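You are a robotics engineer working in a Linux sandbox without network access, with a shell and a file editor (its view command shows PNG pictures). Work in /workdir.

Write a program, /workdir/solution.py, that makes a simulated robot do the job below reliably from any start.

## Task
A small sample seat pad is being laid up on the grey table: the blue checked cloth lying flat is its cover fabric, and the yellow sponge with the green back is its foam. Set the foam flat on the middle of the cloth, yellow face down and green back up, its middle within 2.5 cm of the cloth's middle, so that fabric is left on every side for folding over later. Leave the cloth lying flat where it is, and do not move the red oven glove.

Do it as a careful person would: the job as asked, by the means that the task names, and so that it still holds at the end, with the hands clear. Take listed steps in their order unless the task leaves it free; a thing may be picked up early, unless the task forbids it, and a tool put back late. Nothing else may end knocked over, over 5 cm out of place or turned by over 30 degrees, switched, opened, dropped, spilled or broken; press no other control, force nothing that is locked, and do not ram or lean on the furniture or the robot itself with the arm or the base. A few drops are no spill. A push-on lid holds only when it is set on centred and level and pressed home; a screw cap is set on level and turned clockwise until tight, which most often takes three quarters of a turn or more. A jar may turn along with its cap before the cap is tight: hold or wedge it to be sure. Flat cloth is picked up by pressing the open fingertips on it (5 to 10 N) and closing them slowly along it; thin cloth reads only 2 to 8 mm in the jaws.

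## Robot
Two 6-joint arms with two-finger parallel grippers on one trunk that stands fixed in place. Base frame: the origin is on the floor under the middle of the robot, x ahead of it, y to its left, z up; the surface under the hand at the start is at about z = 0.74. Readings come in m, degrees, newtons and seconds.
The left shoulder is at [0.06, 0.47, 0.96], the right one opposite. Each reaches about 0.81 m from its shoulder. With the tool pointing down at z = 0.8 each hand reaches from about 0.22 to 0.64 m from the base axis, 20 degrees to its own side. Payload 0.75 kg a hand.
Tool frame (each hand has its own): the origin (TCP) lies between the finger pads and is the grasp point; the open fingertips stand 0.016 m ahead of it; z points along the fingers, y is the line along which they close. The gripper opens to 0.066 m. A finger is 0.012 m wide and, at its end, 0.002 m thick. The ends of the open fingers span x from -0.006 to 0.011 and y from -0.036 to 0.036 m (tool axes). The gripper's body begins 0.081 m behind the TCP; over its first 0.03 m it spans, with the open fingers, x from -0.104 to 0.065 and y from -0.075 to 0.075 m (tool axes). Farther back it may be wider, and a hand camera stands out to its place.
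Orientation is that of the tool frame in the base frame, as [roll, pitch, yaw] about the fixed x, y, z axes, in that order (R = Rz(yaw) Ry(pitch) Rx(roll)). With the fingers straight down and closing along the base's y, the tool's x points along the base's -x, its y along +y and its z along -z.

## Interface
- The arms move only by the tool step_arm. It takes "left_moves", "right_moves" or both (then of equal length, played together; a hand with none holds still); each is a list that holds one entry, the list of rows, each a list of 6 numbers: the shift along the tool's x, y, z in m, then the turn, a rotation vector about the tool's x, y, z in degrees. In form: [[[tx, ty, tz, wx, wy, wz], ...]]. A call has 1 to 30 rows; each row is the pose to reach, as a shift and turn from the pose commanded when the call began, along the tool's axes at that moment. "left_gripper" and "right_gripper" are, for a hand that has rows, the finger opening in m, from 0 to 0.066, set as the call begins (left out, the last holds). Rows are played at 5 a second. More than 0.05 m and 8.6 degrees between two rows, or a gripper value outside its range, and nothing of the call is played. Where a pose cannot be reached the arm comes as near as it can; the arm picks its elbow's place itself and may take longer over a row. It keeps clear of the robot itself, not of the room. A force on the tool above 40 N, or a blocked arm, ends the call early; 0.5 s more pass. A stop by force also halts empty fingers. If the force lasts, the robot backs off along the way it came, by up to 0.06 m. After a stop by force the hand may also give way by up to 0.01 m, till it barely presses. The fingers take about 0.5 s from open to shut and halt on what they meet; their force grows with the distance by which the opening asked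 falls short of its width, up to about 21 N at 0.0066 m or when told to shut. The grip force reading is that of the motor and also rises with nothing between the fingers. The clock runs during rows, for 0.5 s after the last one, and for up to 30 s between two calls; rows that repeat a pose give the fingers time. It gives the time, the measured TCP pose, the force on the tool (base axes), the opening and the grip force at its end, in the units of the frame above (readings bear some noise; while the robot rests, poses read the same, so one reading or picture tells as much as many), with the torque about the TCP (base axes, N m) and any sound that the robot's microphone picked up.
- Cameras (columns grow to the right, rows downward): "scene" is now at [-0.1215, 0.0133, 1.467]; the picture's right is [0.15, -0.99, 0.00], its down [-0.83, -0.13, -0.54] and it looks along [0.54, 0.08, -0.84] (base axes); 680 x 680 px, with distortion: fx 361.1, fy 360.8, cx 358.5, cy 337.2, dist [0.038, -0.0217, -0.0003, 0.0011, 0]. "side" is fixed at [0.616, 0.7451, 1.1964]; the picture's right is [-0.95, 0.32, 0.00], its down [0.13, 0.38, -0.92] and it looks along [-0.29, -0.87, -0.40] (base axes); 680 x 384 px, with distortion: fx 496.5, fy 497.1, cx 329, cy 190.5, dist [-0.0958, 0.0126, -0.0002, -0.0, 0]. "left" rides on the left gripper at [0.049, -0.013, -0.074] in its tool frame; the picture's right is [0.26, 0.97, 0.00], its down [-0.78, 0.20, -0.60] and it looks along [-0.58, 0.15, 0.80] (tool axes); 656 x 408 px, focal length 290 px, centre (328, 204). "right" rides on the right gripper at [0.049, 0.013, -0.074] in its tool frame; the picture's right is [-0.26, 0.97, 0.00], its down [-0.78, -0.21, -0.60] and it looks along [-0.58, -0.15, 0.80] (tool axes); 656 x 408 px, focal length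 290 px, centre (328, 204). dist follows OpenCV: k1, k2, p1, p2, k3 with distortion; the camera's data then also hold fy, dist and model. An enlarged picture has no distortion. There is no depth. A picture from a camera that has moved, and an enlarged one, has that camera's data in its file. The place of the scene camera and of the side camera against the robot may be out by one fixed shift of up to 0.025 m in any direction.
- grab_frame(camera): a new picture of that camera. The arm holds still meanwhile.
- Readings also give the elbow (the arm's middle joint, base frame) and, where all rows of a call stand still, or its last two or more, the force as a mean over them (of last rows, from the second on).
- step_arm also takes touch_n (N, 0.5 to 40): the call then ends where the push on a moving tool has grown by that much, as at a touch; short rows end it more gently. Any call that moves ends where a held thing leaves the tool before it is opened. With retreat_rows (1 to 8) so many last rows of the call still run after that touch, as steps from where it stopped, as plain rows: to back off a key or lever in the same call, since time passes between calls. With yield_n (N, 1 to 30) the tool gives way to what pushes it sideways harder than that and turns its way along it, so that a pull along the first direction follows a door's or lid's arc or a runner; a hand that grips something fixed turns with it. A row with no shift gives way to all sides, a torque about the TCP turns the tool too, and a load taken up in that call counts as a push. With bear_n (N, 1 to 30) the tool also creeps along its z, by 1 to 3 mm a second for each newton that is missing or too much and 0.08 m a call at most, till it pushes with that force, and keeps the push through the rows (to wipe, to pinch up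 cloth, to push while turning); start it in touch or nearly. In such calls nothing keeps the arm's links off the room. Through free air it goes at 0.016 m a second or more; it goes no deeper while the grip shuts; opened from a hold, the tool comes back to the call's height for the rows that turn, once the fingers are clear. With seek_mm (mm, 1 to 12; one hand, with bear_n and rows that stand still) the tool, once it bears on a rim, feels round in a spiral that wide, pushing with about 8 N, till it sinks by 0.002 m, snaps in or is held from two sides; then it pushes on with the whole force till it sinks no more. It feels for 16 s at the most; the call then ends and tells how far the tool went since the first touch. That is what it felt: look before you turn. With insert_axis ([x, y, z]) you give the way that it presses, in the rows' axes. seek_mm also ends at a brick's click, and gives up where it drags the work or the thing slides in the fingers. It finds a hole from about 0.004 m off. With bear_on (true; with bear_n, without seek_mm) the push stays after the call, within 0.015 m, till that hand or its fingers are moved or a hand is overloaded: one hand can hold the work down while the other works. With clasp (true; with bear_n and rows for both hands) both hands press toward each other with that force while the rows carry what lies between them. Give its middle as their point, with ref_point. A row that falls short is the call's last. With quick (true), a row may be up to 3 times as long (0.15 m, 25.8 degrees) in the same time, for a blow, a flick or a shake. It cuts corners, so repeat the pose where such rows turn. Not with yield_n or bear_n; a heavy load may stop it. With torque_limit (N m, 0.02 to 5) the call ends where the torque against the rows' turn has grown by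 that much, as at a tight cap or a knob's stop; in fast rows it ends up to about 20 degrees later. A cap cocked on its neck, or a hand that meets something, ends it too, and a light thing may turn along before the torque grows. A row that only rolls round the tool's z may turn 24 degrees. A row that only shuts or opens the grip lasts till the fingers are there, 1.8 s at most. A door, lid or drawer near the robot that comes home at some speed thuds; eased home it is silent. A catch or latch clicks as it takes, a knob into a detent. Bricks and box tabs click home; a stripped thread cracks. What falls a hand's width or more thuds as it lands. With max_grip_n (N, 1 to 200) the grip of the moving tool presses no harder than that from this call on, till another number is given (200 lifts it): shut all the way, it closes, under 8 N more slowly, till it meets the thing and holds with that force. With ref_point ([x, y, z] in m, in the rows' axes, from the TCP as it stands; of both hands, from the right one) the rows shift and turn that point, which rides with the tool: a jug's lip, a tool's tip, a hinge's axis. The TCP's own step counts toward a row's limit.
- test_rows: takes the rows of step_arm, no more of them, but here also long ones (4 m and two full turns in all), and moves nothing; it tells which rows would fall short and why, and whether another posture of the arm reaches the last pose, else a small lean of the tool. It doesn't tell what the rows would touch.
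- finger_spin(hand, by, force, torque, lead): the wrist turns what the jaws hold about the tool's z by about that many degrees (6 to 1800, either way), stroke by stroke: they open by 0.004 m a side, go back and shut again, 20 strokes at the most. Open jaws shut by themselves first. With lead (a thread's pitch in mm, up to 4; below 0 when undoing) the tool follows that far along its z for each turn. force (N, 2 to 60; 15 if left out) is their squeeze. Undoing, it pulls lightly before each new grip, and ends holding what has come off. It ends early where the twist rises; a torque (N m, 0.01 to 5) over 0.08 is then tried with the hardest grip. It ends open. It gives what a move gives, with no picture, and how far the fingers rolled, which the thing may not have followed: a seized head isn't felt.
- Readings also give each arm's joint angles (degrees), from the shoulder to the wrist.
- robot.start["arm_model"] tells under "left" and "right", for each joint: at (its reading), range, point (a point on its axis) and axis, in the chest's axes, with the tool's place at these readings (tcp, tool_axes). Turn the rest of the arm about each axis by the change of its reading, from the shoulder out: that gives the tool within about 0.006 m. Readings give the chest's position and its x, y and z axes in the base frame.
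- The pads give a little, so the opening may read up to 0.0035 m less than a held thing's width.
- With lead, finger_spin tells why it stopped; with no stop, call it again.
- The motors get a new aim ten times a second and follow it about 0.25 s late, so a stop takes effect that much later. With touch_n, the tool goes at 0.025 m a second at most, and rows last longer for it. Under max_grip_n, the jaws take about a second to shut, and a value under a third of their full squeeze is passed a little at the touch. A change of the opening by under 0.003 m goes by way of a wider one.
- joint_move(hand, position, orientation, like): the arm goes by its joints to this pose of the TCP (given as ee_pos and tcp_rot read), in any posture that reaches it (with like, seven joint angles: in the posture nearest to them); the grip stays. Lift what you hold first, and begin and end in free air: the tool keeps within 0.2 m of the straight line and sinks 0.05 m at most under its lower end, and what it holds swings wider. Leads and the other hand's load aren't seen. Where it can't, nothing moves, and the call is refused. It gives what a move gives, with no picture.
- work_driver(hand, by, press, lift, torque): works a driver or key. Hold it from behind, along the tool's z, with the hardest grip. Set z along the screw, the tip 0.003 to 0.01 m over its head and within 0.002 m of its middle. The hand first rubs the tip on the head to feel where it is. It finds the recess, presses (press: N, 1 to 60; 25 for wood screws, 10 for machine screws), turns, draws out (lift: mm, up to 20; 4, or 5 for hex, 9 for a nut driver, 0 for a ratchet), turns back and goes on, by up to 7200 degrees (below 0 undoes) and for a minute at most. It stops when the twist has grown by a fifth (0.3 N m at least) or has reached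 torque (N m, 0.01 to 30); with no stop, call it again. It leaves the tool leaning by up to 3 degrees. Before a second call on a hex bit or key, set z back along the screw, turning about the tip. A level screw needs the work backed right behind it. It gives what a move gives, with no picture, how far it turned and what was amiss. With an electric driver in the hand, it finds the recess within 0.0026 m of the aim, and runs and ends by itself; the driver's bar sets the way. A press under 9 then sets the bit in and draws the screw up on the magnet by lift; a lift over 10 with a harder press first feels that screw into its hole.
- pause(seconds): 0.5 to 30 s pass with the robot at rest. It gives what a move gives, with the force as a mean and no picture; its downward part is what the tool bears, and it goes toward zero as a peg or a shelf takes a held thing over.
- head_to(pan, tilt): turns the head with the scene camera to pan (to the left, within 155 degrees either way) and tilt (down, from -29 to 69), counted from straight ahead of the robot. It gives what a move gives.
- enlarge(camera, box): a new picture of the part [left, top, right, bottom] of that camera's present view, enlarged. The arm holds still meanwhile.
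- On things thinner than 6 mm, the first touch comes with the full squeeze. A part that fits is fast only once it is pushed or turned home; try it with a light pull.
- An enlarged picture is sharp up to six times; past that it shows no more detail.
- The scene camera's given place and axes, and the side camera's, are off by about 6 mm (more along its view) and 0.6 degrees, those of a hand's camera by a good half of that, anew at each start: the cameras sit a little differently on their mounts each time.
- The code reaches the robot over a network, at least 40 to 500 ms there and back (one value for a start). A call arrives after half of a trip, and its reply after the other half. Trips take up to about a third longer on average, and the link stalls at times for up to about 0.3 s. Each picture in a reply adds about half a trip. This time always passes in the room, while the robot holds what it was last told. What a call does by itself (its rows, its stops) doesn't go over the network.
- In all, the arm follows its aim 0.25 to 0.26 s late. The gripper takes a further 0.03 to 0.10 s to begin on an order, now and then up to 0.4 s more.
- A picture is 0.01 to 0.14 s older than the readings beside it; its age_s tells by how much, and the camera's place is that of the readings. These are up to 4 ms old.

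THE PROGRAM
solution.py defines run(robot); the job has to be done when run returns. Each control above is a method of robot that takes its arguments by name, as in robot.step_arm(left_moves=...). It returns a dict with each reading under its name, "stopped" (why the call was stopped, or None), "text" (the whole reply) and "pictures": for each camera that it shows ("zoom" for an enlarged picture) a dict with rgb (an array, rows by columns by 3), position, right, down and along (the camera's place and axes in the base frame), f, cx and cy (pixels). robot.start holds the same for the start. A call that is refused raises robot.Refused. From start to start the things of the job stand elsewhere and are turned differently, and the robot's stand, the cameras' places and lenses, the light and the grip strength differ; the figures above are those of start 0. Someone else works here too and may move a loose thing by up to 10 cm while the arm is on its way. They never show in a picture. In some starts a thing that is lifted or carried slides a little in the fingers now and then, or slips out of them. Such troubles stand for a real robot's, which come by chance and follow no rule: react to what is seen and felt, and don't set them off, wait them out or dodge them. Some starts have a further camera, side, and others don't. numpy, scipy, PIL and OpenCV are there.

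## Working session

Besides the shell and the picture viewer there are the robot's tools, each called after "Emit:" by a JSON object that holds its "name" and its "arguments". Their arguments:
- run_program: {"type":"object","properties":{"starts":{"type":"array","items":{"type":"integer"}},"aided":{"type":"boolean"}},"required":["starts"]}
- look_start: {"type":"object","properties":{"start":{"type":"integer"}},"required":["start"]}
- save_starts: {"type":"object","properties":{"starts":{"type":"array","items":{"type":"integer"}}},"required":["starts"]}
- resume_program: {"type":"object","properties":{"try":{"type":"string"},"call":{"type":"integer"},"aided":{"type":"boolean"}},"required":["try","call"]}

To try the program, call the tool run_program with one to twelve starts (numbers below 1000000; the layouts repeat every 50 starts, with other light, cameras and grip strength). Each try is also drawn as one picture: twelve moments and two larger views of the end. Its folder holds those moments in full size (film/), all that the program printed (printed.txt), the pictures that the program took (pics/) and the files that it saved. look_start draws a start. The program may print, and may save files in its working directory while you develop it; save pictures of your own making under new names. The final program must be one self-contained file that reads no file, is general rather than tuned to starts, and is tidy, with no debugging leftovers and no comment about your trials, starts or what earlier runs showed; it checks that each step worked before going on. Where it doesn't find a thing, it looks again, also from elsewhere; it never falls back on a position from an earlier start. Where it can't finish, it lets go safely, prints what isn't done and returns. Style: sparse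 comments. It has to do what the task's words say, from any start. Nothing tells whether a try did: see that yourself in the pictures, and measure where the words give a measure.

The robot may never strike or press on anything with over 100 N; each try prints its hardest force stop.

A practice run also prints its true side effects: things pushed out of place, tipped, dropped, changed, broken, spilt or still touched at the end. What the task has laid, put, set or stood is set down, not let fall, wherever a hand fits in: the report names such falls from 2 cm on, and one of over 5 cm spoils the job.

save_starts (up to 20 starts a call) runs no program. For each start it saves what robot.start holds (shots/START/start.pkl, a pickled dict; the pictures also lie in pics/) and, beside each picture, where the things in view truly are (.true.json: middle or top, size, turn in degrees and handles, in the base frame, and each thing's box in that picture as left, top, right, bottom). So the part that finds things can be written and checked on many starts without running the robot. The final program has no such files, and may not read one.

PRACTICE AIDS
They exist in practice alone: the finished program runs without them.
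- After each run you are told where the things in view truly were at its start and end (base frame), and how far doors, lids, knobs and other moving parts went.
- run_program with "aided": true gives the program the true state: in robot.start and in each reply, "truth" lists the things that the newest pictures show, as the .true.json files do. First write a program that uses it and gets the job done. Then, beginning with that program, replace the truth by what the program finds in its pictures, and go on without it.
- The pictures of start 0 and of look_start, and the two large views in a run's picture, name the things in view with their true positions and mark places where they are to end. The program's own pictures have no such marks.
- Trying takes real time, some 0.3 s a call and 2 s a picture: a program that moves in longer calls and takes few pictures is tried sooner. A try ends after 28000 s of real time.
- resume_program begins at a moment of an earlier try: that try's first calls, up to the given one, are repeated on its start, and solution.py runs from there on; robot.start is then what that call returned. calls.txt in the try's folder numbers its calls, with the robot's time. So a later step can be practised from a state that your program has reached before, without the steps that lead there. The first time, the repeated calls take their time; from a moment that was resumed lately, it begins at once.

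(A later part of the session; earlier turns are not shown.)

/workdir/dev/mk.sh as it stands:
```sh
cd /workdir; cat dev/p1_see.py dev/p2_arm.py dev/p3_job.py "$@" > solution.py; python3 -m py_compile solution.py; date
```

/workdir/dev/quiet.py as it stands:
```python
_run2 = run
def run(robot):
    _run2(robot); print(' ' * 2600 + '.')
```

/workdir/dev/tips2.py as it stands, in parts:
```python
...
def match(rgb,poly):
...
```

Emit:
{"name": "run_program", "arguments": {"starts": [500,501,502,503,504,505,506,507,508,509]}}

```text
start 500: the program ran to its end; ended at 31 s after 24 calls; force stops 0; side effects: none; picture: runs/031_start500/film.png
truly, at the start (base frame, m): sponge middle [0.299, 0.03, 0.756]; staff table top [0.43, -0.225, 0.74], turned 90.0 degrees; tea towel middle [0.37, -0.152, 0.743], its own corners [[0.537, -0.266, 0.741], [0.535, -0.261, 0.743], [0.528, -0.262, 0.744], [0.524, -0.262, 0.746]], 26% lying open; oven glove middle [0.568, 0.08, 0.754], turned 90.0 degrees
truly, at the end (base frame, m): sponge middle [0.368, -0.15, 0.76]; staff table top [0.43, -0.225, 0.74], turned 90.0 degrees; tea towel middle [0.37, -0.152, 0.743], its own corners [[0.537, -0.266, 0.741], [0.535, -0.261, 0.743], [0.528, -0.262, 0.744], [0.524, -0.262, 0.746]], 26% lying open
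Done: the foam lies on the middle of the cloth.

start 501: the program ran to its end; ended at 34 s after 25 calls; force stops 0; side effects: none; picture: runs/031_start501/film.png
truly, at the start (base frame, m): sponge middle [0.411, 0.243, 0.756]; staff table top [0.43, -0.175, 0.74], turned 90.0 degrees; tea towel middle [0.37, -0.102, 0.743], its own corners [[0.537, -0.216, 0.741], [0.535, -0.211, 0.743], [0.528, -0.212, 0.744], [0.524, -0.212, 0.746]], 26% lying open; oven glove middle [0.568, 0.125, 0.754], turned 90.0 degrees
truly, at the end (base frame, m): sponge middle [0.365, -0.098, 0.76]; staff table top [0.43, -0.175, 0.74], turned 90.0 degrees; tea towel middle [0.37, -0.102, 0.743], its own corners [[0.537, -0.216, 0.741], [0.535, -0.211, 0.743], [0.528, -0.212, 0.744], [0.524, -0.212, 0.746]], 26% lying open; oven glove middle [0.568, 0.125, 0.754], turned 90.0 degrees
Done: the foam lies on the middle of the cloth.

start 502: the program ran to its end; ended at 137 s after 89 calls; force stops 3, the hardest at 40 N; side effects: none; picture: runs/031_start502/film.png
truly, at the start (base frame, m): sponge middle [0.298, 0.003, 0.756]; staff table top [0.48, -0.125, 0.74], turned 90.0 degrees; tea towel middle [0.418, -0.051, 0.751], its own corners [[0.585, -0.16, 0.741], [0.583, -0.156, 0.743], [0.577, -0.158, 0.744], [0.572, -0.157, 0.746]], 25% lying open; oven glove middle [0.618, 0.064, 0.754], turned 90.0 degrees
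truly, at the end (base frame, m): sponge middle [0.316, -0.288, 0.756]; staff table top [0.48, -0.125, 0.74], turned 90.0 degrees; tea towel middle [0.415, -0.054, 0.743], its own corners [[0.585, 0.005, 0.741], [0.581, 0.006, 0.743], [0.58, 0.004, 0.746], [0.578, 0.005, 0.749]], 26% lying open
Not done: the foam did not come out from under the cloth.

start 503: the program ran to its end; ended at 30 s after 26 calls; force stops 0; side effects: none; picture: runs/031_start503/film.png
truly, at the start (base frame, m): sponge middle [0.345, 0.314, 0.756]; staff table top [0.43, -0.125, 0.74], turned 90.0 degrees; tea towel middle [0.37, -0.052, 0.743], its own corners [[0.537, -0.166, 0.741], [0.535, -0.161, 0.743], [0.528, -0.162, 0.744], [0.524, -0.162, 0.746]], 26% lying open; oven glove middle [0.535, 0.229, 0.754], turned 90.0 degrees
truly, at the end (base frame, m): sponge middle [0.369, -0.047, 0.76]; staff table top [0.43, -0.125, 0.74], turned 90.0 degrees; oven glove middle [0.535, 0.229, 0.754], turned 90.0 degrees; tea towel middle [0.37, -0.052, 0.743], its own corners [[0.537, -0.166, 0.741], [0.535, -0.161, 0.743], [0.528, -0.162, 0.744], [0.524, -0.162, 0.746]], 26% lying open
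Done: the foam lies on the middle of the cloth.

start 504: the program ran to its end; ended at 34 s after 28 calls; force stops 0; side effects: none; picture: runs/031_start504/film.png
truly, at the start (base frame, m): sponge middle [0.392, 0.197, 0.756]; staff table top [0.48, -0.125, 0.74], turned 90.0 degrees; tea towel middle [0.42, -0.052, 0.743], its own corners [[0.587, -0.166, 0.741], [0.585, -0.161, 0.743], [0.579, -0.162, 0.744], [0.574, -0.162, 0.746]], 26% lying open; oven glove middle [0.618, 0.288, 0.754], turned 90.0 degrees
truly, at the end (base frame, m): sponge middle [0.421, -0.052, 0.76]; staff table top [0.48, -0.125, 0.74], turned 90.0 degrees; oven glove middle [0.618, 0.288, 0.754], turned 90.0 degrees; tea towel middle [0.42, -0.052, 0.743], its own corners [[0.587, -0.166, 0.741], [0.585, -0.161, 0.743], [0.579, -0.162, 0.744], [0.574, -0.162, 0.746]], 26% lying open
Done: the foam lies on the middle of the cloth.

start 505: the program ran to its end; ended at 34 s after 26 calls; force stops 0; side effects: none; picture: runs/031_start505/film.png
truly, at the start (base frame, m): sponge middle [0.297, 0.104, 0.756]; staff table top [0.53, -0.175, 0.74], turned 90.0 degrees; oven glove middle [0.514, 0.179, 0.754], turned 90.0 degrees; tea towel middle [0.47, -0.102, 0.743], its own corners [[0.637, -0.216, 0.741], [0.635, -0.211, 0.743], [0.628, -0.212, 0.744], [0.624, -0.212, 0.746]], 26% lying open
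truly, at the end (base frame, m): sponge middle [0.474, -0.097, 0.76]; staff table top [0.53, -0.175, 0.74], turned 90.0 degrees; oven glove middle [0.514, 0.179, 0.754], turned 90.0 degrees; tea towel middle [0.47, -0.102, 0.743], its own corners [[0.637, -0.216, 0.741], [0.635, -0.211, 0.743], [0.628, -0.212, 0.744], [0.624, -0.212, 0.746]], 26% lying open
Done: the foam lies on the middle of the cloth.

start 506: the program ran to its end; ended at 52 s after 52 calls; force stops 0; side effects: none; picture: runs/031_start506/film.png
truly, at the start (base frame, m): sponge middle [0.326, 0.012, 0.756]; staff table top [0.43, -0.175, 0.74], turned 90.0 degrees; tea towel middle [0.369, -0.099, 0.748], its own corners [[0.535, -0.212, 0.741], [0.533, -0.208, 0.743], [0.527, -0.209, 0.744], [0.522, -0.209, 0.746]], 25% lying open; oven glove middle [0.568, 0.126, 0.754], turned 90.0 degrees
truly, at the end (base frame, m): sponge middle [0.372, -0.097, 0.76]; staff table top [0.43, -0.175, 0.74], turned 90.0 degrees; tea towel middle [0.369, -0.099, 0.743], its own corners [[0.535, -0.212, 0.741], [0.533, -0.208, 0.743], [0.527, -0.209, 0.744], [0.522, -0.209, 0.746]], 26% lying open; oven glove middle [0.568, 0.126, 0.754], turned 90.0 degrees
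Done: the foam lies on the middle of the cloth.

start 507: the program ran to its end; ended at 81 s after 54 calls; force stops 0; side effects: none; picture: runs/031_start507/film.png
truly, at the start (base frame, m): sponge middle [0.313, 0.003, 0.756]; staff table top [0.48, -0.175, 0.74], turned 90.0 degrees; tea towel middle [0.419, -0.1, 0.748], its own corners [[0.585, -0.212, 0.741], [0.583, -0.208, 0.743], [0.577, -0.21, 0.744], [0.572, -0.209, 0.746]], 25% lying open; oven glove middle [0.618, 0.097, 0.754], turned 90.0 degrees
truly, at the end (base frame, m): sponge middle [0.424, -0.103, 0.76]; staff table top [0.48, -0.175, 0.74], turned 90.0 degrees; tea towel middle [0.418, -0.099, 0.743], its own corners [[0.585, -0.211, 0.741], [0.583, -0.208, 0.743], [0.577, -0.209, 0.744], [0.572, -0.208, 0.746]], 27% lying open
Done: the foam lies on the middle of the cloth.

start 508: the program ran to its end; ended at 42 s after 30 calls; force stops 0; side effects: none; picture: runs/031_start508/film.png
truly, at the start (base frame, m): sponge middle [0.435, 0.046, 0.761]; staff table top [0.48, -0.175, 0.74], turned 90.0 degrees; tea towel middle [0.42, -0.094, 0.747], its own corners [[0.585, -0.211, 0.741], [0.583, -0.206, 0.743], [0.581, -0.2, 0.744], [0.574, -0.198, 0.746]], 25% lying open; oven glove middle [0.618, 0.135, 0.754], turned 90.0 degrees
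truly, at the end (base frame, m): sponge middle [0.441, 0.046, 0.756]; staff table top [0.48, -0.175, 0.74], turned 90.0 degrees; tea towel middle [0.421, -0.078, 0.747], its own corners [[0.58, -0.2, 0.741], [0.579, -0.196, 0.743], [0.577, -0.189, 0.744], [0.569, -0.187, 0.746]], 25% lying open
Not done: the foam is caught in the cloth.

start 509: the program ran to its end; ended at 34 s after 25 calls; force stops 0; side effects: none; picture: runs/031_start509/film.png
truly, at the start (base frame, m): sponge middle [0.32, 0.162, 0.756]; staff table top [0.48, -0.225, 0.74], turned 90.0 degrees; tea towel middle [0.42, -0.152, 0.743], its own corners [[0.587, -0.266, 0.741], [0.585, -0.261, 0.743], [0.579, -0.262, 0.744], [0.574, -0.262, 0.746]], 26% lying open; oven glove middle [0.674, 0.129, 0.754], turned 90.0 degrees
truly, at the end (base frame, m): sponge middle [0.431, -0.147, 0.76]; staff table top [0.48, -0.225, 0.74], turned 90.0 degrees; tea towel middle [0.42, -0.152, 0.743], its own corners [[0.587, -0.266, 0.741], [0.585, -0.261, 0.743], [0.579, -0.262, 0.744], [0.574, -0.262, 0.746]], 26% lying open
Done: the foam lies on the middle of the cloth.
```

```bash
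cd /workdir && cat runs/031_start502/calls.txt | tr '\n' ';' | cut -c1-2500; echo; ls runs/031_start502/pics/*.png | xargs -n1 basename | tr '\n' ' '; cat dev/mont.py; W=330 H=330 C=6 python3 dev/mont.py runs/031_start502/pics/*zoom*.png
```

```text
1 3.1 s step_arm;2 3.4 s grab_frame;3 4.3 s enlarge;4 5.1 s test_rows;5 7.6 s step_arm;6 7.9 s grab_frame;7 10.1 s step_arm;8 13.3 s step_arm;9 14.6 s step_arm;10 16.4 s step_arm;11 18.5 s step_arm;12 18.8 s grab_frame;13 19.5 s enlarge;14 20.6 s test_rows;15 23.7 s step_arm;16 23.9 s grab_frame;17 26.4 s step_arm;18 26.6 s grab_frame;19 28.5 s step_arm;20 28.8 s grab_frame;21 30.9 s step_arm;22 32.3 s step_arm;23 34.1 s step_arm;24 36.9 s step_arm;25 37.2 s grab_frame;26 37.9 s enlarge;27 39.0 s test_rows;28 42.0 s step_arm;29 42.3 s grab_frame;30 44.4 s step_arm;31 44.6 s grab_frame;32 46.5 s step_arm;33 46.8 s grab_frame;34 48.9 s step_arm;35 50.0 s step_arm;36 51.8 s step_arm;37 54.5 s step_arm;38 54.8 s grab_frame;39 55.6 s enlarge;40 56.6 s test_rows;41 61.1 s step_arm;42 61.3 s grab_frame;43 63.5 s step_arm;44 63.7 s grab_frame;45 65.4 s step_arm;46 65.6 s grab_frame;47 67.5 s step_arm;48 68.7 s step_arm;49 68.9 s grab_frame;50 71.5 s step_arm;51 71.8 s grab_frame;52 72.2 s grab_frame;53 73.7 s step_arm;54 74.0 s grab_frame;55 74.3 s enlarge;56 75.9 s step_arm;57 76.1 s grab_frame;58 76.5 s enlarge;59 82.1 s step_arm;60 82.3 s grab_frame;61 82.7 s enlarge;62 85.4 s step_arm;63 87.2 s step_arm;64 88.5 s step_arm;65 93.0 s step_arm;66 93.2 s grab_frame;67 94.0 s enlarge;68 95.1 s grab_frame;69 95.9 s enlarge;70 96.8 s test_rows;71 100.2 s step_arm;72 100.5 s grab_frame;73 102.5 s step_arm;74 105.7 s step_arm;75 110.6 s step_arm;76 112.4 s step_arm;77 115.4 s step_arm;78 115.7 s grab_frame;79 116.4 s enlarge;80 117.2 s test_rows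;81 119.9 s step_arm;82 120.2 s grab_frame;83 122.1 s step_arm;84 125.2 s step_arm;85 130.4 s step_arm;86 132.2 s step_arm;87 135.8 s step_arm;88 136.1 s grab_frame;89 136.9 s enlarge;

000_left.png 000_right.png 000_scene.png 000_side.png 002_scene.png 003_zoom.png 006_right.png 014_scene.png 015_zoom.png 018_left.png 021_left.png 023_left.png 030_scene.png 031_zoom.png 034_left.png 037_left.png 039_left.png 046_scene.png 047_zoom.png 051_right.png 053_right.png 055_right.png 059_right.png 061_right.png 062_scene.png 064_right.png 065_zoom.png 067_right.png 068_zoom.png 071_right.png 072_zoom.png 079_scene.png 080_zoom.png 081_scene.png 082_zoom.png 086_left.png 094_scene.png 095_zoom.png 098_right.png 106_scene.png 107_zoom.png import sys,glob,cv2,numpy as np,os
W=int(os.environ.get('W',500));C=int(os.environ.get('C',4));H=int(os.environ.get('H',W*0.75))
fs=sys.argv[1:];ims=[]
for f in fs:
    im=cv2.imread(f);k=min(W/im.shape[1],H/im.shape[0]);im=cv2.resize(im,None,fx=k,fy=k,interpolation=cv2.INTER_AREA)
    o=np.zeros((H,W,3),'uint8');o[:im.shape[0],:im.shape[1]]=im[:H,:W]
    cv2.putText(o,(f.split('/')[1].split('_')[-1]+' ' if f.startswith('runs') else '')+os.path.basename(f)[:-4],(5,18),0,.55,(0,255,255),2);ims.append(o)
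while len(ims)%C:ims.append(ims[0]*0)
cv2.imwrite('/workdir/dev/m.jpg',np.vstack([np.hstack(ims[i:i+C]) for i in range(0,len(ims),C)]))
```

View /workdir/dev/m.jpg

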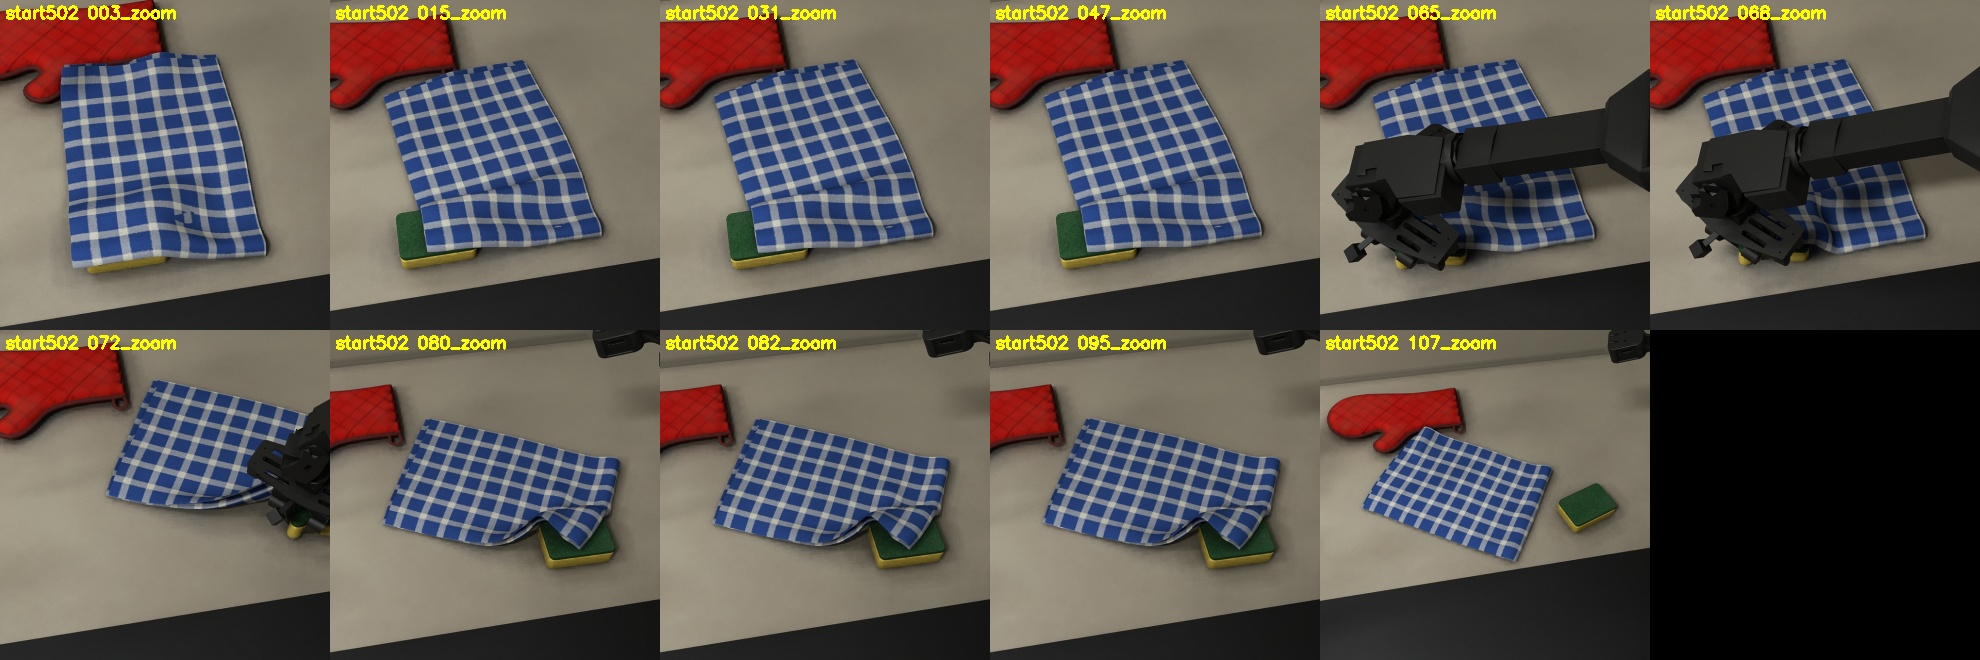

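View /workdir/runs/031_start502/film.png

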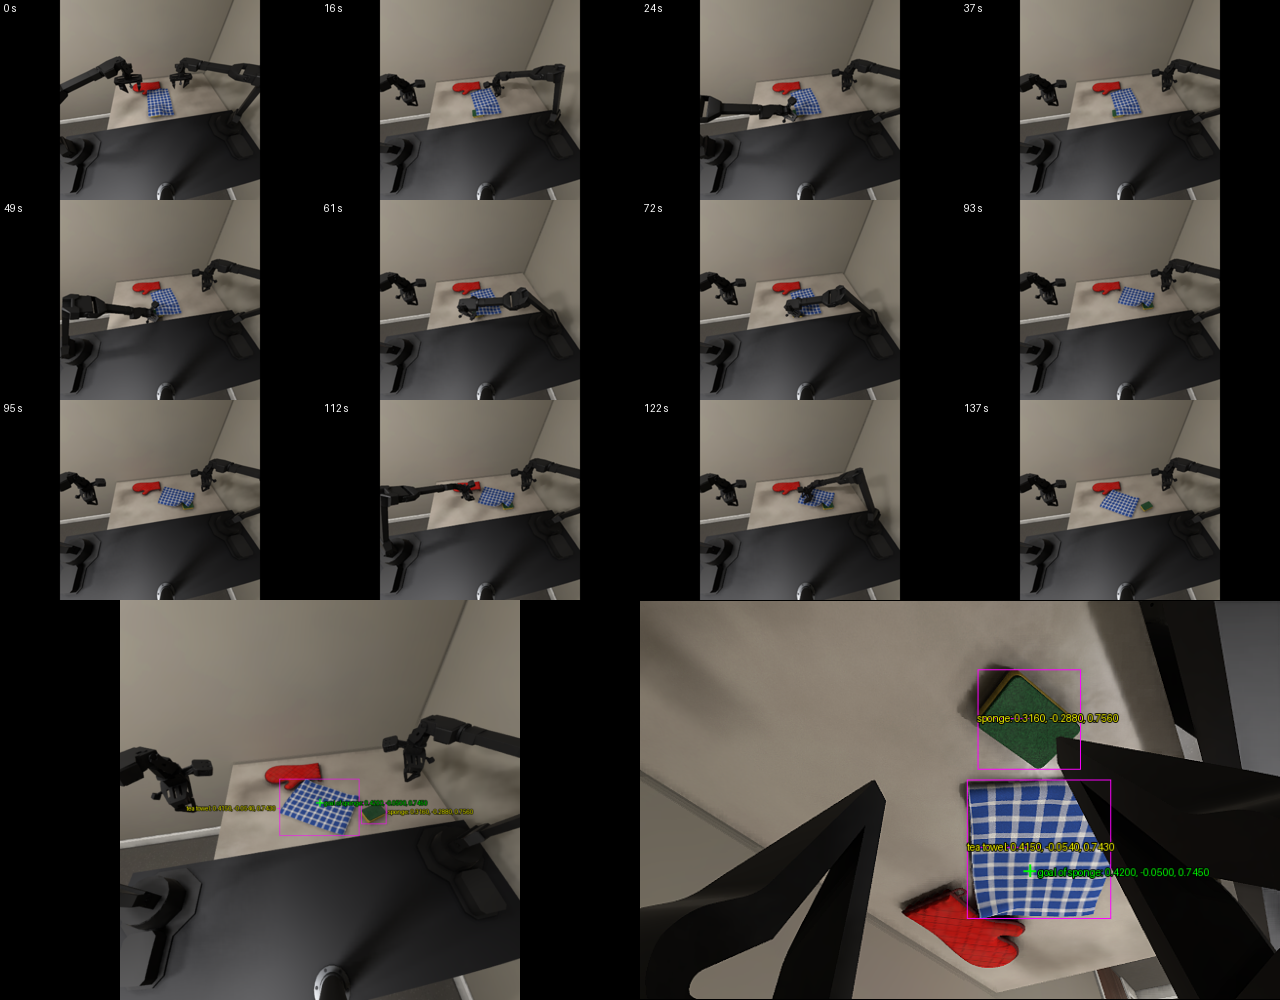

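```bash
cd /workdir && sh dev/mk.sh dev/spy.py dev/spy2.py dev/quiet.py; W=650 H=410 C=3 python3 dev/mont.py runs/031_start502/pics/0{18,21,23,34,37,39}_left.png
```

```text
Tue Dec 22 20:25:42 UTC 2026
```

Emit:
{"name": "run_program", "arguments": {"starts": [502], "aided": true}}

```text
start 502: the program ran to its end; ended at 140 s after 91 calls; force stops 3, the hardest at 40 N; side effects: none; picture: runs/032_start502/film.png
truly, at the start (base frame, m): sponge middle [0.298, 0.003, 0.756]; staff table top [0.48, -0.125, 0.74], turned 90.0 degrees; tea towel middle [0.418, -0.051, 0.751], its own corners [[0.585, -0.16, 0.741], [0.583, -0.156, 0.743], [0.577, -0.158, 0.744], [0.572, -0.157, 0.746]], 25% lying open; oven glove middle [0.618, 0.064, 0.754], turned 90.0 degrees
truly, at the end (base frame, m): sponge middle [0.327, -0.309, 0.756]; staff table top [0.48, -0.125, 0.74], turned 90.0 degrees; tea towel middle [0.417, -0.052, 0.743], its own corners [[0.585, 0.007, 0.741], [0.58, 0.008, 0.742], [0.58, 0.006, 0.743], [0.577, 0.008, 0.745]], 26% lying open
                                                                                                                                                                                                                                                                                                                                                                                                                                                                                                                                                                                                                                                                                                                                                                                                                                                                                                                                                                                                                                                                                                                                                                                                                                                                                                                                   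                                                                                                                                                                                                                                                                                                                                                                                                                                                                                                                                                                                                                                                                                                                                                                                                                                                                                                                                                                                                                                                                                                                                                                                                                                                               .
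```

```bash
cd /workdir && grep -v '^ *\.\?$' runs/032_start502/printed.txt | grep -v 'grab_frame\|enlarge' | sed 's/ | S\[.*open0.2[0-9]//' | cut -c1-210 | head -75
```

```text
  #1 t3.1 l n12 p[0.3299,0.3808,0.979] r[-179.6,0.7,110.1] F[12.0,-3.4,3.3] w0.066 g0.0 r n12 p[0.3303,-0.3797,0.9821] r[-180.0,0.6,-110.2] F[12.3,5.4,4.0] w0.0659 g0.1 
  = fit_foam (<[0.2966 0.0007] yaw90.0 top0.7720> rv[0. 0. 0.])
SURVEY cloth [ 0.419  -0.0492] -0.4 [159. 111.] rel [-122.3   49.9] bare 0.0 true [-120.   54.    5.] 
>> slide_cloth (Job Scene [-0.0005 -0.069 ])
  #4 test_rows every row is in reach 
  = plan_drag (right -90.3831 0)
  #5 t7.7 r n9 p[0.4159,-0.1313,0.8374] r[179.4,-1.2,-90.4] F[-13.1,-12.9,-0.6] w0.0659 g0.2 
     move err mm [-2.5 -2.1 -8.6]
  = camera_shift [ 0.0081 -0.0005  0.0011]
  #7 t10.2 r n6 p[0.4164,-0.138,0.7727] r[180.0,0.1,-90.1] F[3.5,3.1,4.3] w0.0659 g0.1 
     move err mm [-2.   1.2  0.7]
  #8 t13.4 r n12 p[0.4169,-0.1377,0.7622] r[-179.9,0.3,-90.1] F[-0.9,-0.4,10.6] w0.0659 g0.0 
  = press True
  #9 t14.9 r n3 p[0.4201,-0.1985,0.7624] r[-178.7,1.7,-90.2] F[11.1,12.2,3.4] w0.0658 g0.0 
  = slide_cloth None
  #10 t16.7 r n5 p[0.4172,-0.2051,0.8477] r[-179.9,0.4,-90.1] F[-2.5,-1.7,-9.1] w0.0659 g0.1 
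     move err mm [ -2.9  -6.6 -12.3]
  #11 t19.1 r n7 p[0.3303,-0.3791,0.9828] r[-179.8,0.7,-109.7] F[12.3,5.1,1.7] w0.0659 g0.1 
  = fit_foam (<[ 0.2891 -0.0196] yaw90.6 top0.7720> rv[0. 0. 0.])
SURVEY cloth [ 0.4115 -0.103 ] 7.3 [153. 112.] rel [-122.5   83.4] bare 0.33 true [-120.   91.    8.] 
  #14 test_rows every row is in reach 
PLAN plan_draw ('left', 136, 22, array([0.2771, 0.0746]), 0, 6) cpu 0.2
>> draw_out (Job Scene Plan)
>> pick (Job Grip <[ 0.2891 -0.0196] yaw90.6 top0.7720> list)
  #15 t24.4 l n11 p[0.2364,0.0496,0.8531] r[178.9,21.0,135.0] F[-3.0,10.7,1.7] w0.066 g0.0 
     move err mm [ 1.3  1.5 -4. ]
  = camera_shift [ 0.0079  0.0025 -0.004 ]
  = fit_foam (<[ 0.2998 -0.0033] yaw90.7 top0.7673> rv[-2.4 -0.1  0. ])
  #17 t27.1 l n5 p[0.2549,0.054,0.7981] r[179.8,22.3,136.7] F[4.0,-3.5,10.6] w0.0659 g0.0 
     move err mm [ 2.  -3.4  5.7]
  = fit_foam (<[ 0.3049 -0.0046] yaw91.4 top0.7643> rv[-2.8  0.4  0. ])
  #19 t29.5 l n4 p[0.2687,0.0456,0.7655] r[178.5,21.6,135.6] F[0.7,8.4,11.2] w0.0662 g0.0 
     move err mm [ 4.1 -3.   4.1]
  = fit_foam (<[ 0.3057 -0.0045] yaw91.1 top0.7648> rv[-2.3  0.9  0. ])
  #21 t31.6 l n4 p[0.2715,0.0428,0.7578] r[177.0,19.6,133.7] F[-0.7,2.6,-0.5] w0.0658 g0.0 stopped in row 4 (left hand): the force on the tool passed its limit at 40 N (the readings are from after the stop); th
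     move err mm [-15.7  14.6  -2.1]
  #22 t32.8 l n2 p[0.2688,0.0513,0.7603] r[178.2,20.7,136.8] F[9.0,-14.2,-8.2] w0.066 g0.0 
     move err mm [ 3.2  2.3 -1.6]
  = pick None
  = draw_out None
  #23 t34.5 l n5 p[0.2656,0.051,0.8587] r[177.9,20.8,135.3] F[0.6,1.3,-8.9] w0.066 g0.0 
     move err mm [-3.2 -0.3 -1.3]
  #24 t37.3 l n10 p[0.3296,0.3767,0.9812] r[179.0,-0.7,110.0] F[0.5,-0.1,-8.6] w0.066 g0.0 
  = fit_foam (<[ 0.2892 -0.0196] yaw90.4 top0.7720> rv[0. 0. 0.])
SURVEY cloth [ 0.4113 -0.103 ] 7.3 [153. 112.] rel [-122.1   83.4] bare 0.33 true [-120.   91.    8.] 
  #27 test_rows every row is in reach 
PLAN plan_draw ('left', 135, 22, array([0.2771, 0.0747]), 0, 6) cpu 0.2
>> draw_out (Job Scene Plan)
>> pick (Job Grip <[ 0.2892 -0.0196] yaw90.4 top0.7720> list)
  #28 t42.5 l n11 p[0.2333,0.0555,0.8518] r[177.0,19.8,134.2] F[-3.3,11.1,3.2] w0.066 g0.0 
     move err mm [-2.3  7.  -5.3]
  = fit_foam (<[ 0.3003 -0.0029] yaw90.6 top0.7679> rv[-2.3 -0.7  0. ])
  #30 t44.2 l n2 p[0.2462,0.0645,0.8508] r[178.6,20.3,135.2] F[4.3,-14.0,-5.0] w0.066 g0.0 
     move err mm [-0.3 -0.5 -2.2]
  #31 t45.9 l n5 p[0.2562,0.0569,0.7972] r[178.3,20.7,135.3] F[-3.4,10.3,5.4] w0.0659 g0.0 
     move err mm [ 2.6 -1.1  4.2]
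  = fit_foam (<[ 0.3036 -0.0043] yaw91.3 top0.7656> rv[-2.4 -0.1  0. ])
  #33 t48.0 l n4 p[0.2647,0.0455,0.7687] r[178.6,21.5,135.4] F[-4.8,15.1,16.6] w0.066 g0.1 
     move err mm [ 1.3 -3.6  6. ]
  = fit_foam (<[ 0.3059 -0.0044] yaw91.5 top0.7653> rv[-2.7  1.   0. ])
  #35 t50.5 l n4 p[0.2767,0.0291,0.7576] r[177.5,19.7,133.9] F[-0.7,-0.1,0.1] w0.0658 g0.0 stopped in row 4 (left hand): the force on the tool passed its limit at 40 N (the readings are from after the stop); th
     move err mm [-10.5   1.   -2.8]
  #36 t51.9 l n3 p[0.2686,0.0506,0.7608] r[178.3,20.7,137.2] F[8.4,-13.9,-6.6] w0.0661 g0.0 
     move err mm [ 3.2  1.8 -1.6]
  = pick None
  = draw_out None
  #37 t53.7 l n5 p[0.2655,0.0486,0.8577] r[177.7,20.5,135.7] F[0.4,1.7,-8.4] w0.0661 g0.1 
     move err mm [-3.1 -2.  -2.3]
  #38 t56.5 l n10 p[0.3242,0.3793,0.9821] r[179.3,-1.0,109.7] F[0.5,-1.0,-8.2] w0.0661 g0.0 
  = fit_foam (<[ 0.2892 -0.0196] yaw90.5 top0.7720> rv[0. 0. 0.])
SURVEY cloth [ 0.4115 -0.1031] 7.3 [153. 112.] rel [-122.3   83.5] bare 0.33 true [-120.   91.    8.] 
  #41 test_rows every row is in reach 
PLAN plan_draw ('right', 136, 0, array([ 0.3267, -0.3122]), 0, 27) cpu 0.2
>> draw_out (Job Scene Plan)
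>> pick (Job Grip <[ 0.2892 -0.0196] yaw90.5 top0.7720> list)
```

View /workdir/dev/m.jpg

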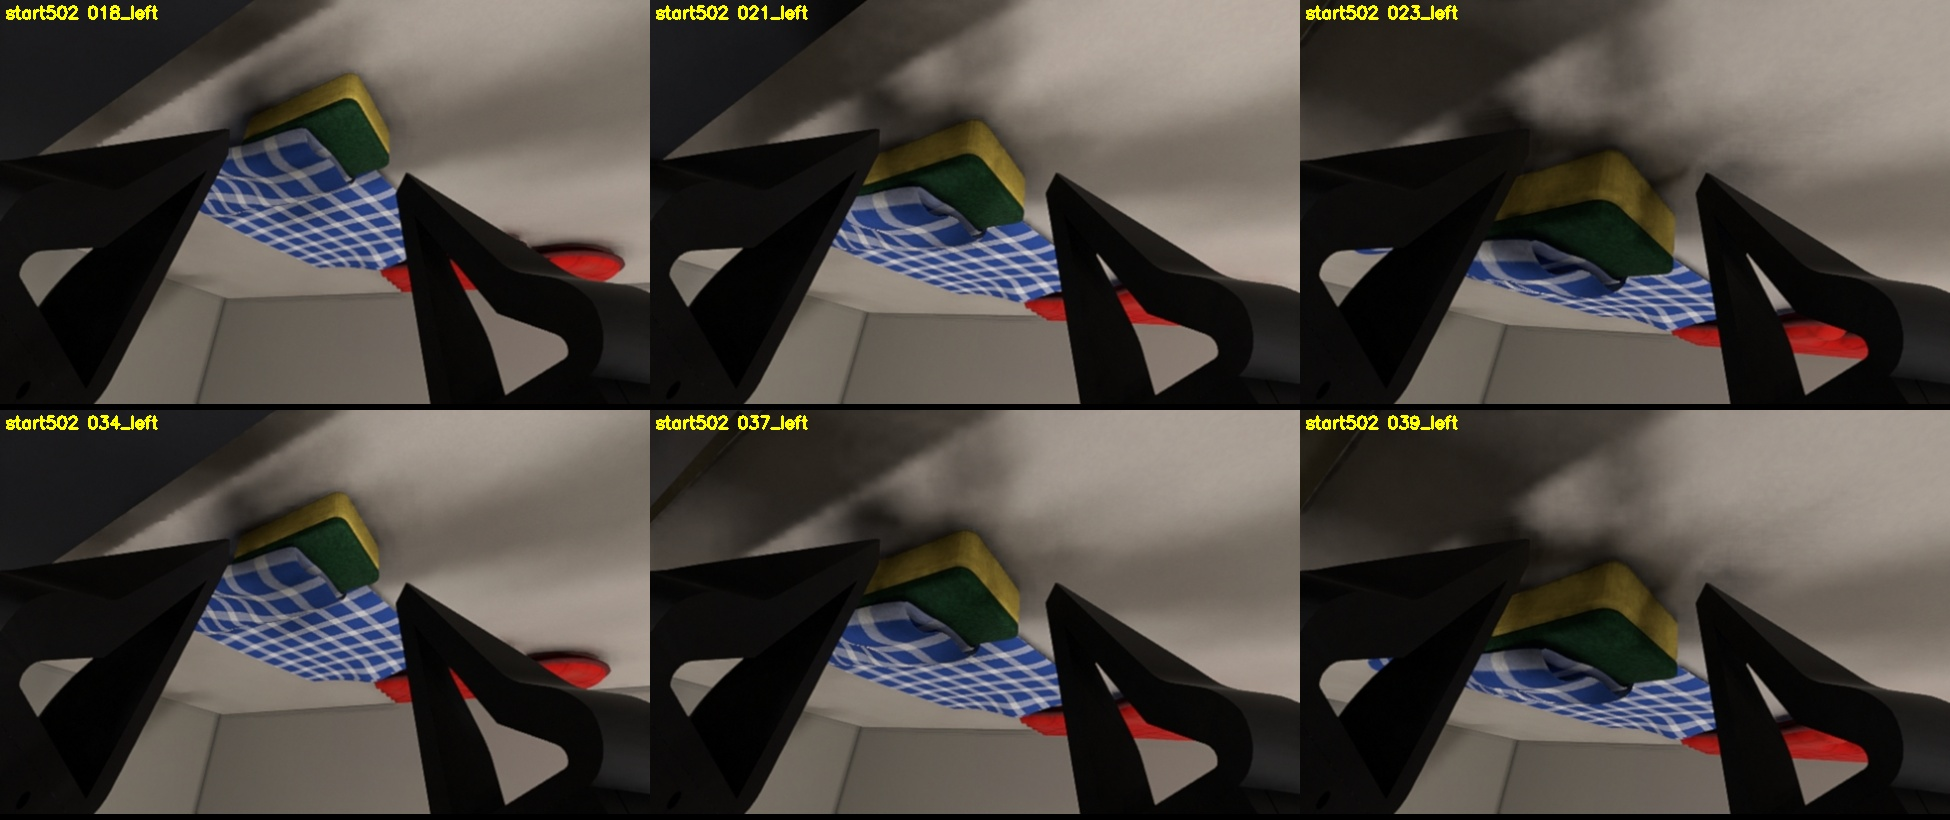

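```bash
cd /workdir && python3 - <<'E'
import re,glob,numpy as np,collections
S=collections.defaultdict(list)
for f in sorted(glob.glob('runs/01[6789]_*/printed.txt')+glob.glob('runs/02[016789]_*/printed.txt')+glob.glob('runs/03[02]_*/printed.txt')):
    mode=None; out=[]
    for l in open(f):
        m=re.match(r"PLAN plan_(\w+) \('(\w+)', (-?\d+), (\d+)",l)
        if m: mode=m.groups(); tops=[]
        m=re.match(r"  = fit_foam .*top([\d.]+)>",l)
        if m and mode: tops.append(float(m[1]))
        m=re.match(r">> pick .*top([\d.]+)>",l)
        if m: t0=float(m[1])
        if l.startswith('  = pick') and mode and tops:
            S[mode[0],mode[1]].append((tops[-1]-t0)*1000); out.append(f"{mode[0][0]}{mode[1][0]}{mode[3]}:"+','.join(f'{(t-t0)*1000:.0f}' for t in tops)); mode=None
    if any(o[0]=='d' for o in out): print(f.split('/')[1],*out)
for k,v in S.items(): print(k,len(v),np.mean(v).round(1),np.std(v).round(1),np.min(v).round(1),np.max(v).round(1))
E
grep -h -B1 '= press True' runs/02[1678]_*/printed.txt | grep ' n12 ' | sed 's/.* \([lr]\) n12 p\[[^,]*,[^,]*,\([^]]*\)\] r\[[^,]*,\([^,]*\),.*/\1 \2 \3/' | awk '{k=$1" "int(($3+5)/10)*10; n[k]++; s[k]+=$2-0.016*cos($3/57.3)} END{for(k in n) print k,n[k],s[k]/n[k]}'
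```

```text
016_start10 dl15:-5,-6,-7 cr0:-2,-2
016_start2 dl0:1,2,3 dl0:2,3,3 dl0:1,2,1 dl0:1,3,2 dl0:2,3,2 dl0:1,3,2 dl0:1,2,2 dl0:1,2,1
016_start25 dl0:-0,-1,-3 cl0:1,1
016_start28 dl15:1,0,-1 cr30:4,3
016_start46 dl15:-1,-2,-3 cr0:-4,-3
016_start64 dl0:6,8,7
017_start2 dl0:0,-1,-2 cr0:1,1
017_start46 dl15:0,-2,-2 cr0:-4,-4 cr0:-6,-5
017_start60 dl30:-6,-7,-6 cr0:-0,-1
017_start75 dl0:-1 dl0:-1 dl0:-1 dl0:-1 dl0:-2 dl0:-2 dl0:-2 dl0:-1 dl0:-1 dl0:-1 dl0:-1
021_start202 dl15:-2,-4,-5 cr0:1,1
021_start206 dl30:-5,-5,-5 cr15:0,-0
021_start207 dl30:4,4,3 cr15:-3,-3 cr15:-2,-3 cr15:-2,-4 cr0:-1,-2
021_start208 dl0:8,8,6 dl0:7,12 dl0:8,11 dl0:9,10,9
021_start210 dl15:-2,-2,-3 cr15:-2,-3
021_start216 dl0:-1,-2,-2
021_start225 dl0:-1,-2,-3 cl0:-0,0
021_start228 dl15:0,-1,-1 cr30:3,5
021_start246 dl15:-1,-2,-3 cr15:-5,-5
021_start249 dl0:4,4,4
026_start252 dl15:-3,-4,-6 dl30:2,1,0 dl0:1,0,-0 cr0:2,3
026_start256 dl30:-3,-5,-6 cr0:-1 cr0:-1,-1
026_start257 dl30:5,4,3 cr0:0,-0
026_start260 dl15:-4,-4,-5 cr15:-2,-3
026_start264 dl0:9,9,8
026_start275 dl0:-0,-2,-3 cl0:-2,-0
026_start278 dl0:0,1,-1 cr30:2,2
026_start296 dl15:-5,-5,-6 cr15:-3,-3
027_start202 dl22:-3,-5,-5 cr8:0,-0
027_start252 dl8:-2,-2,-3 cr8:1,0
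027_start256 dl30:-2,-6,-6 cr8:-1,-1
027_start302 dl0:-0,-2,-2 cr8:-1,-1 cr0:-5,-4
027_start310 dl8:-1,-2,-2 cr22:-3,-3
027_start325 dl0:-1,-1,-4 cl0:-1,-0
027_start328 dl8:-0,-1,-1 cr22:2,3 cr0:-3,-2
027_start346 dl30:1,-0,-0 cr15:-5,-5 cr0:-7,-6
028_start202 dl22:-4,-5,-5 cr8:-0,-0
028_start252 dl22:-5,-6,-6 cr8:1,1
028_start302 dl8:-2,-3,-4 cr8:-1,-1
028_start310 dl15:-1,-2,-2 cr22:-3,-3
028_start328 dl8:2,1,1 cr22:3,4
028_start346 dl22:-5,-5,-5 cr22:-4,-4
028_start352 dl22:-4,-6,-5 cr8:-0,0
028_start375 dl0:-1,-2,-3 cl0:-1,0
028_start396 dl22:0,-1,-1 cr15:-4,-4
029_start0 dl0:-3,-4,-3 cr0:-1,-1
029_start11 dl0:-1,-2,-2 cl15:-4,-4
029_start5 cr15:-3,-3 dl0:-3,-5,-5 cr15:-3,-3
032_start502 dl22:-5,-8,-7 dl22:-4,-6,-7 dr0:0,-0,0
('draw', 'left') 72 -1.1 4.1 -7.2 11.6
('carry', 'right') 77 -1.2 2.6 -5.9 6.1
('carry', 'left') 34 -0.7 1.8 -6.1 3.4
('draw', 'right') 1 0.0 0.0 0.0 0.0
r 0 35 0.7448
l 10 8 0.745202
l 20 2 0.746245
l 30 1 0.749879
r 10 6 0.744485
r 20 10 0.748254
r 30 8 0.748642
l 0 6 0.743818
```

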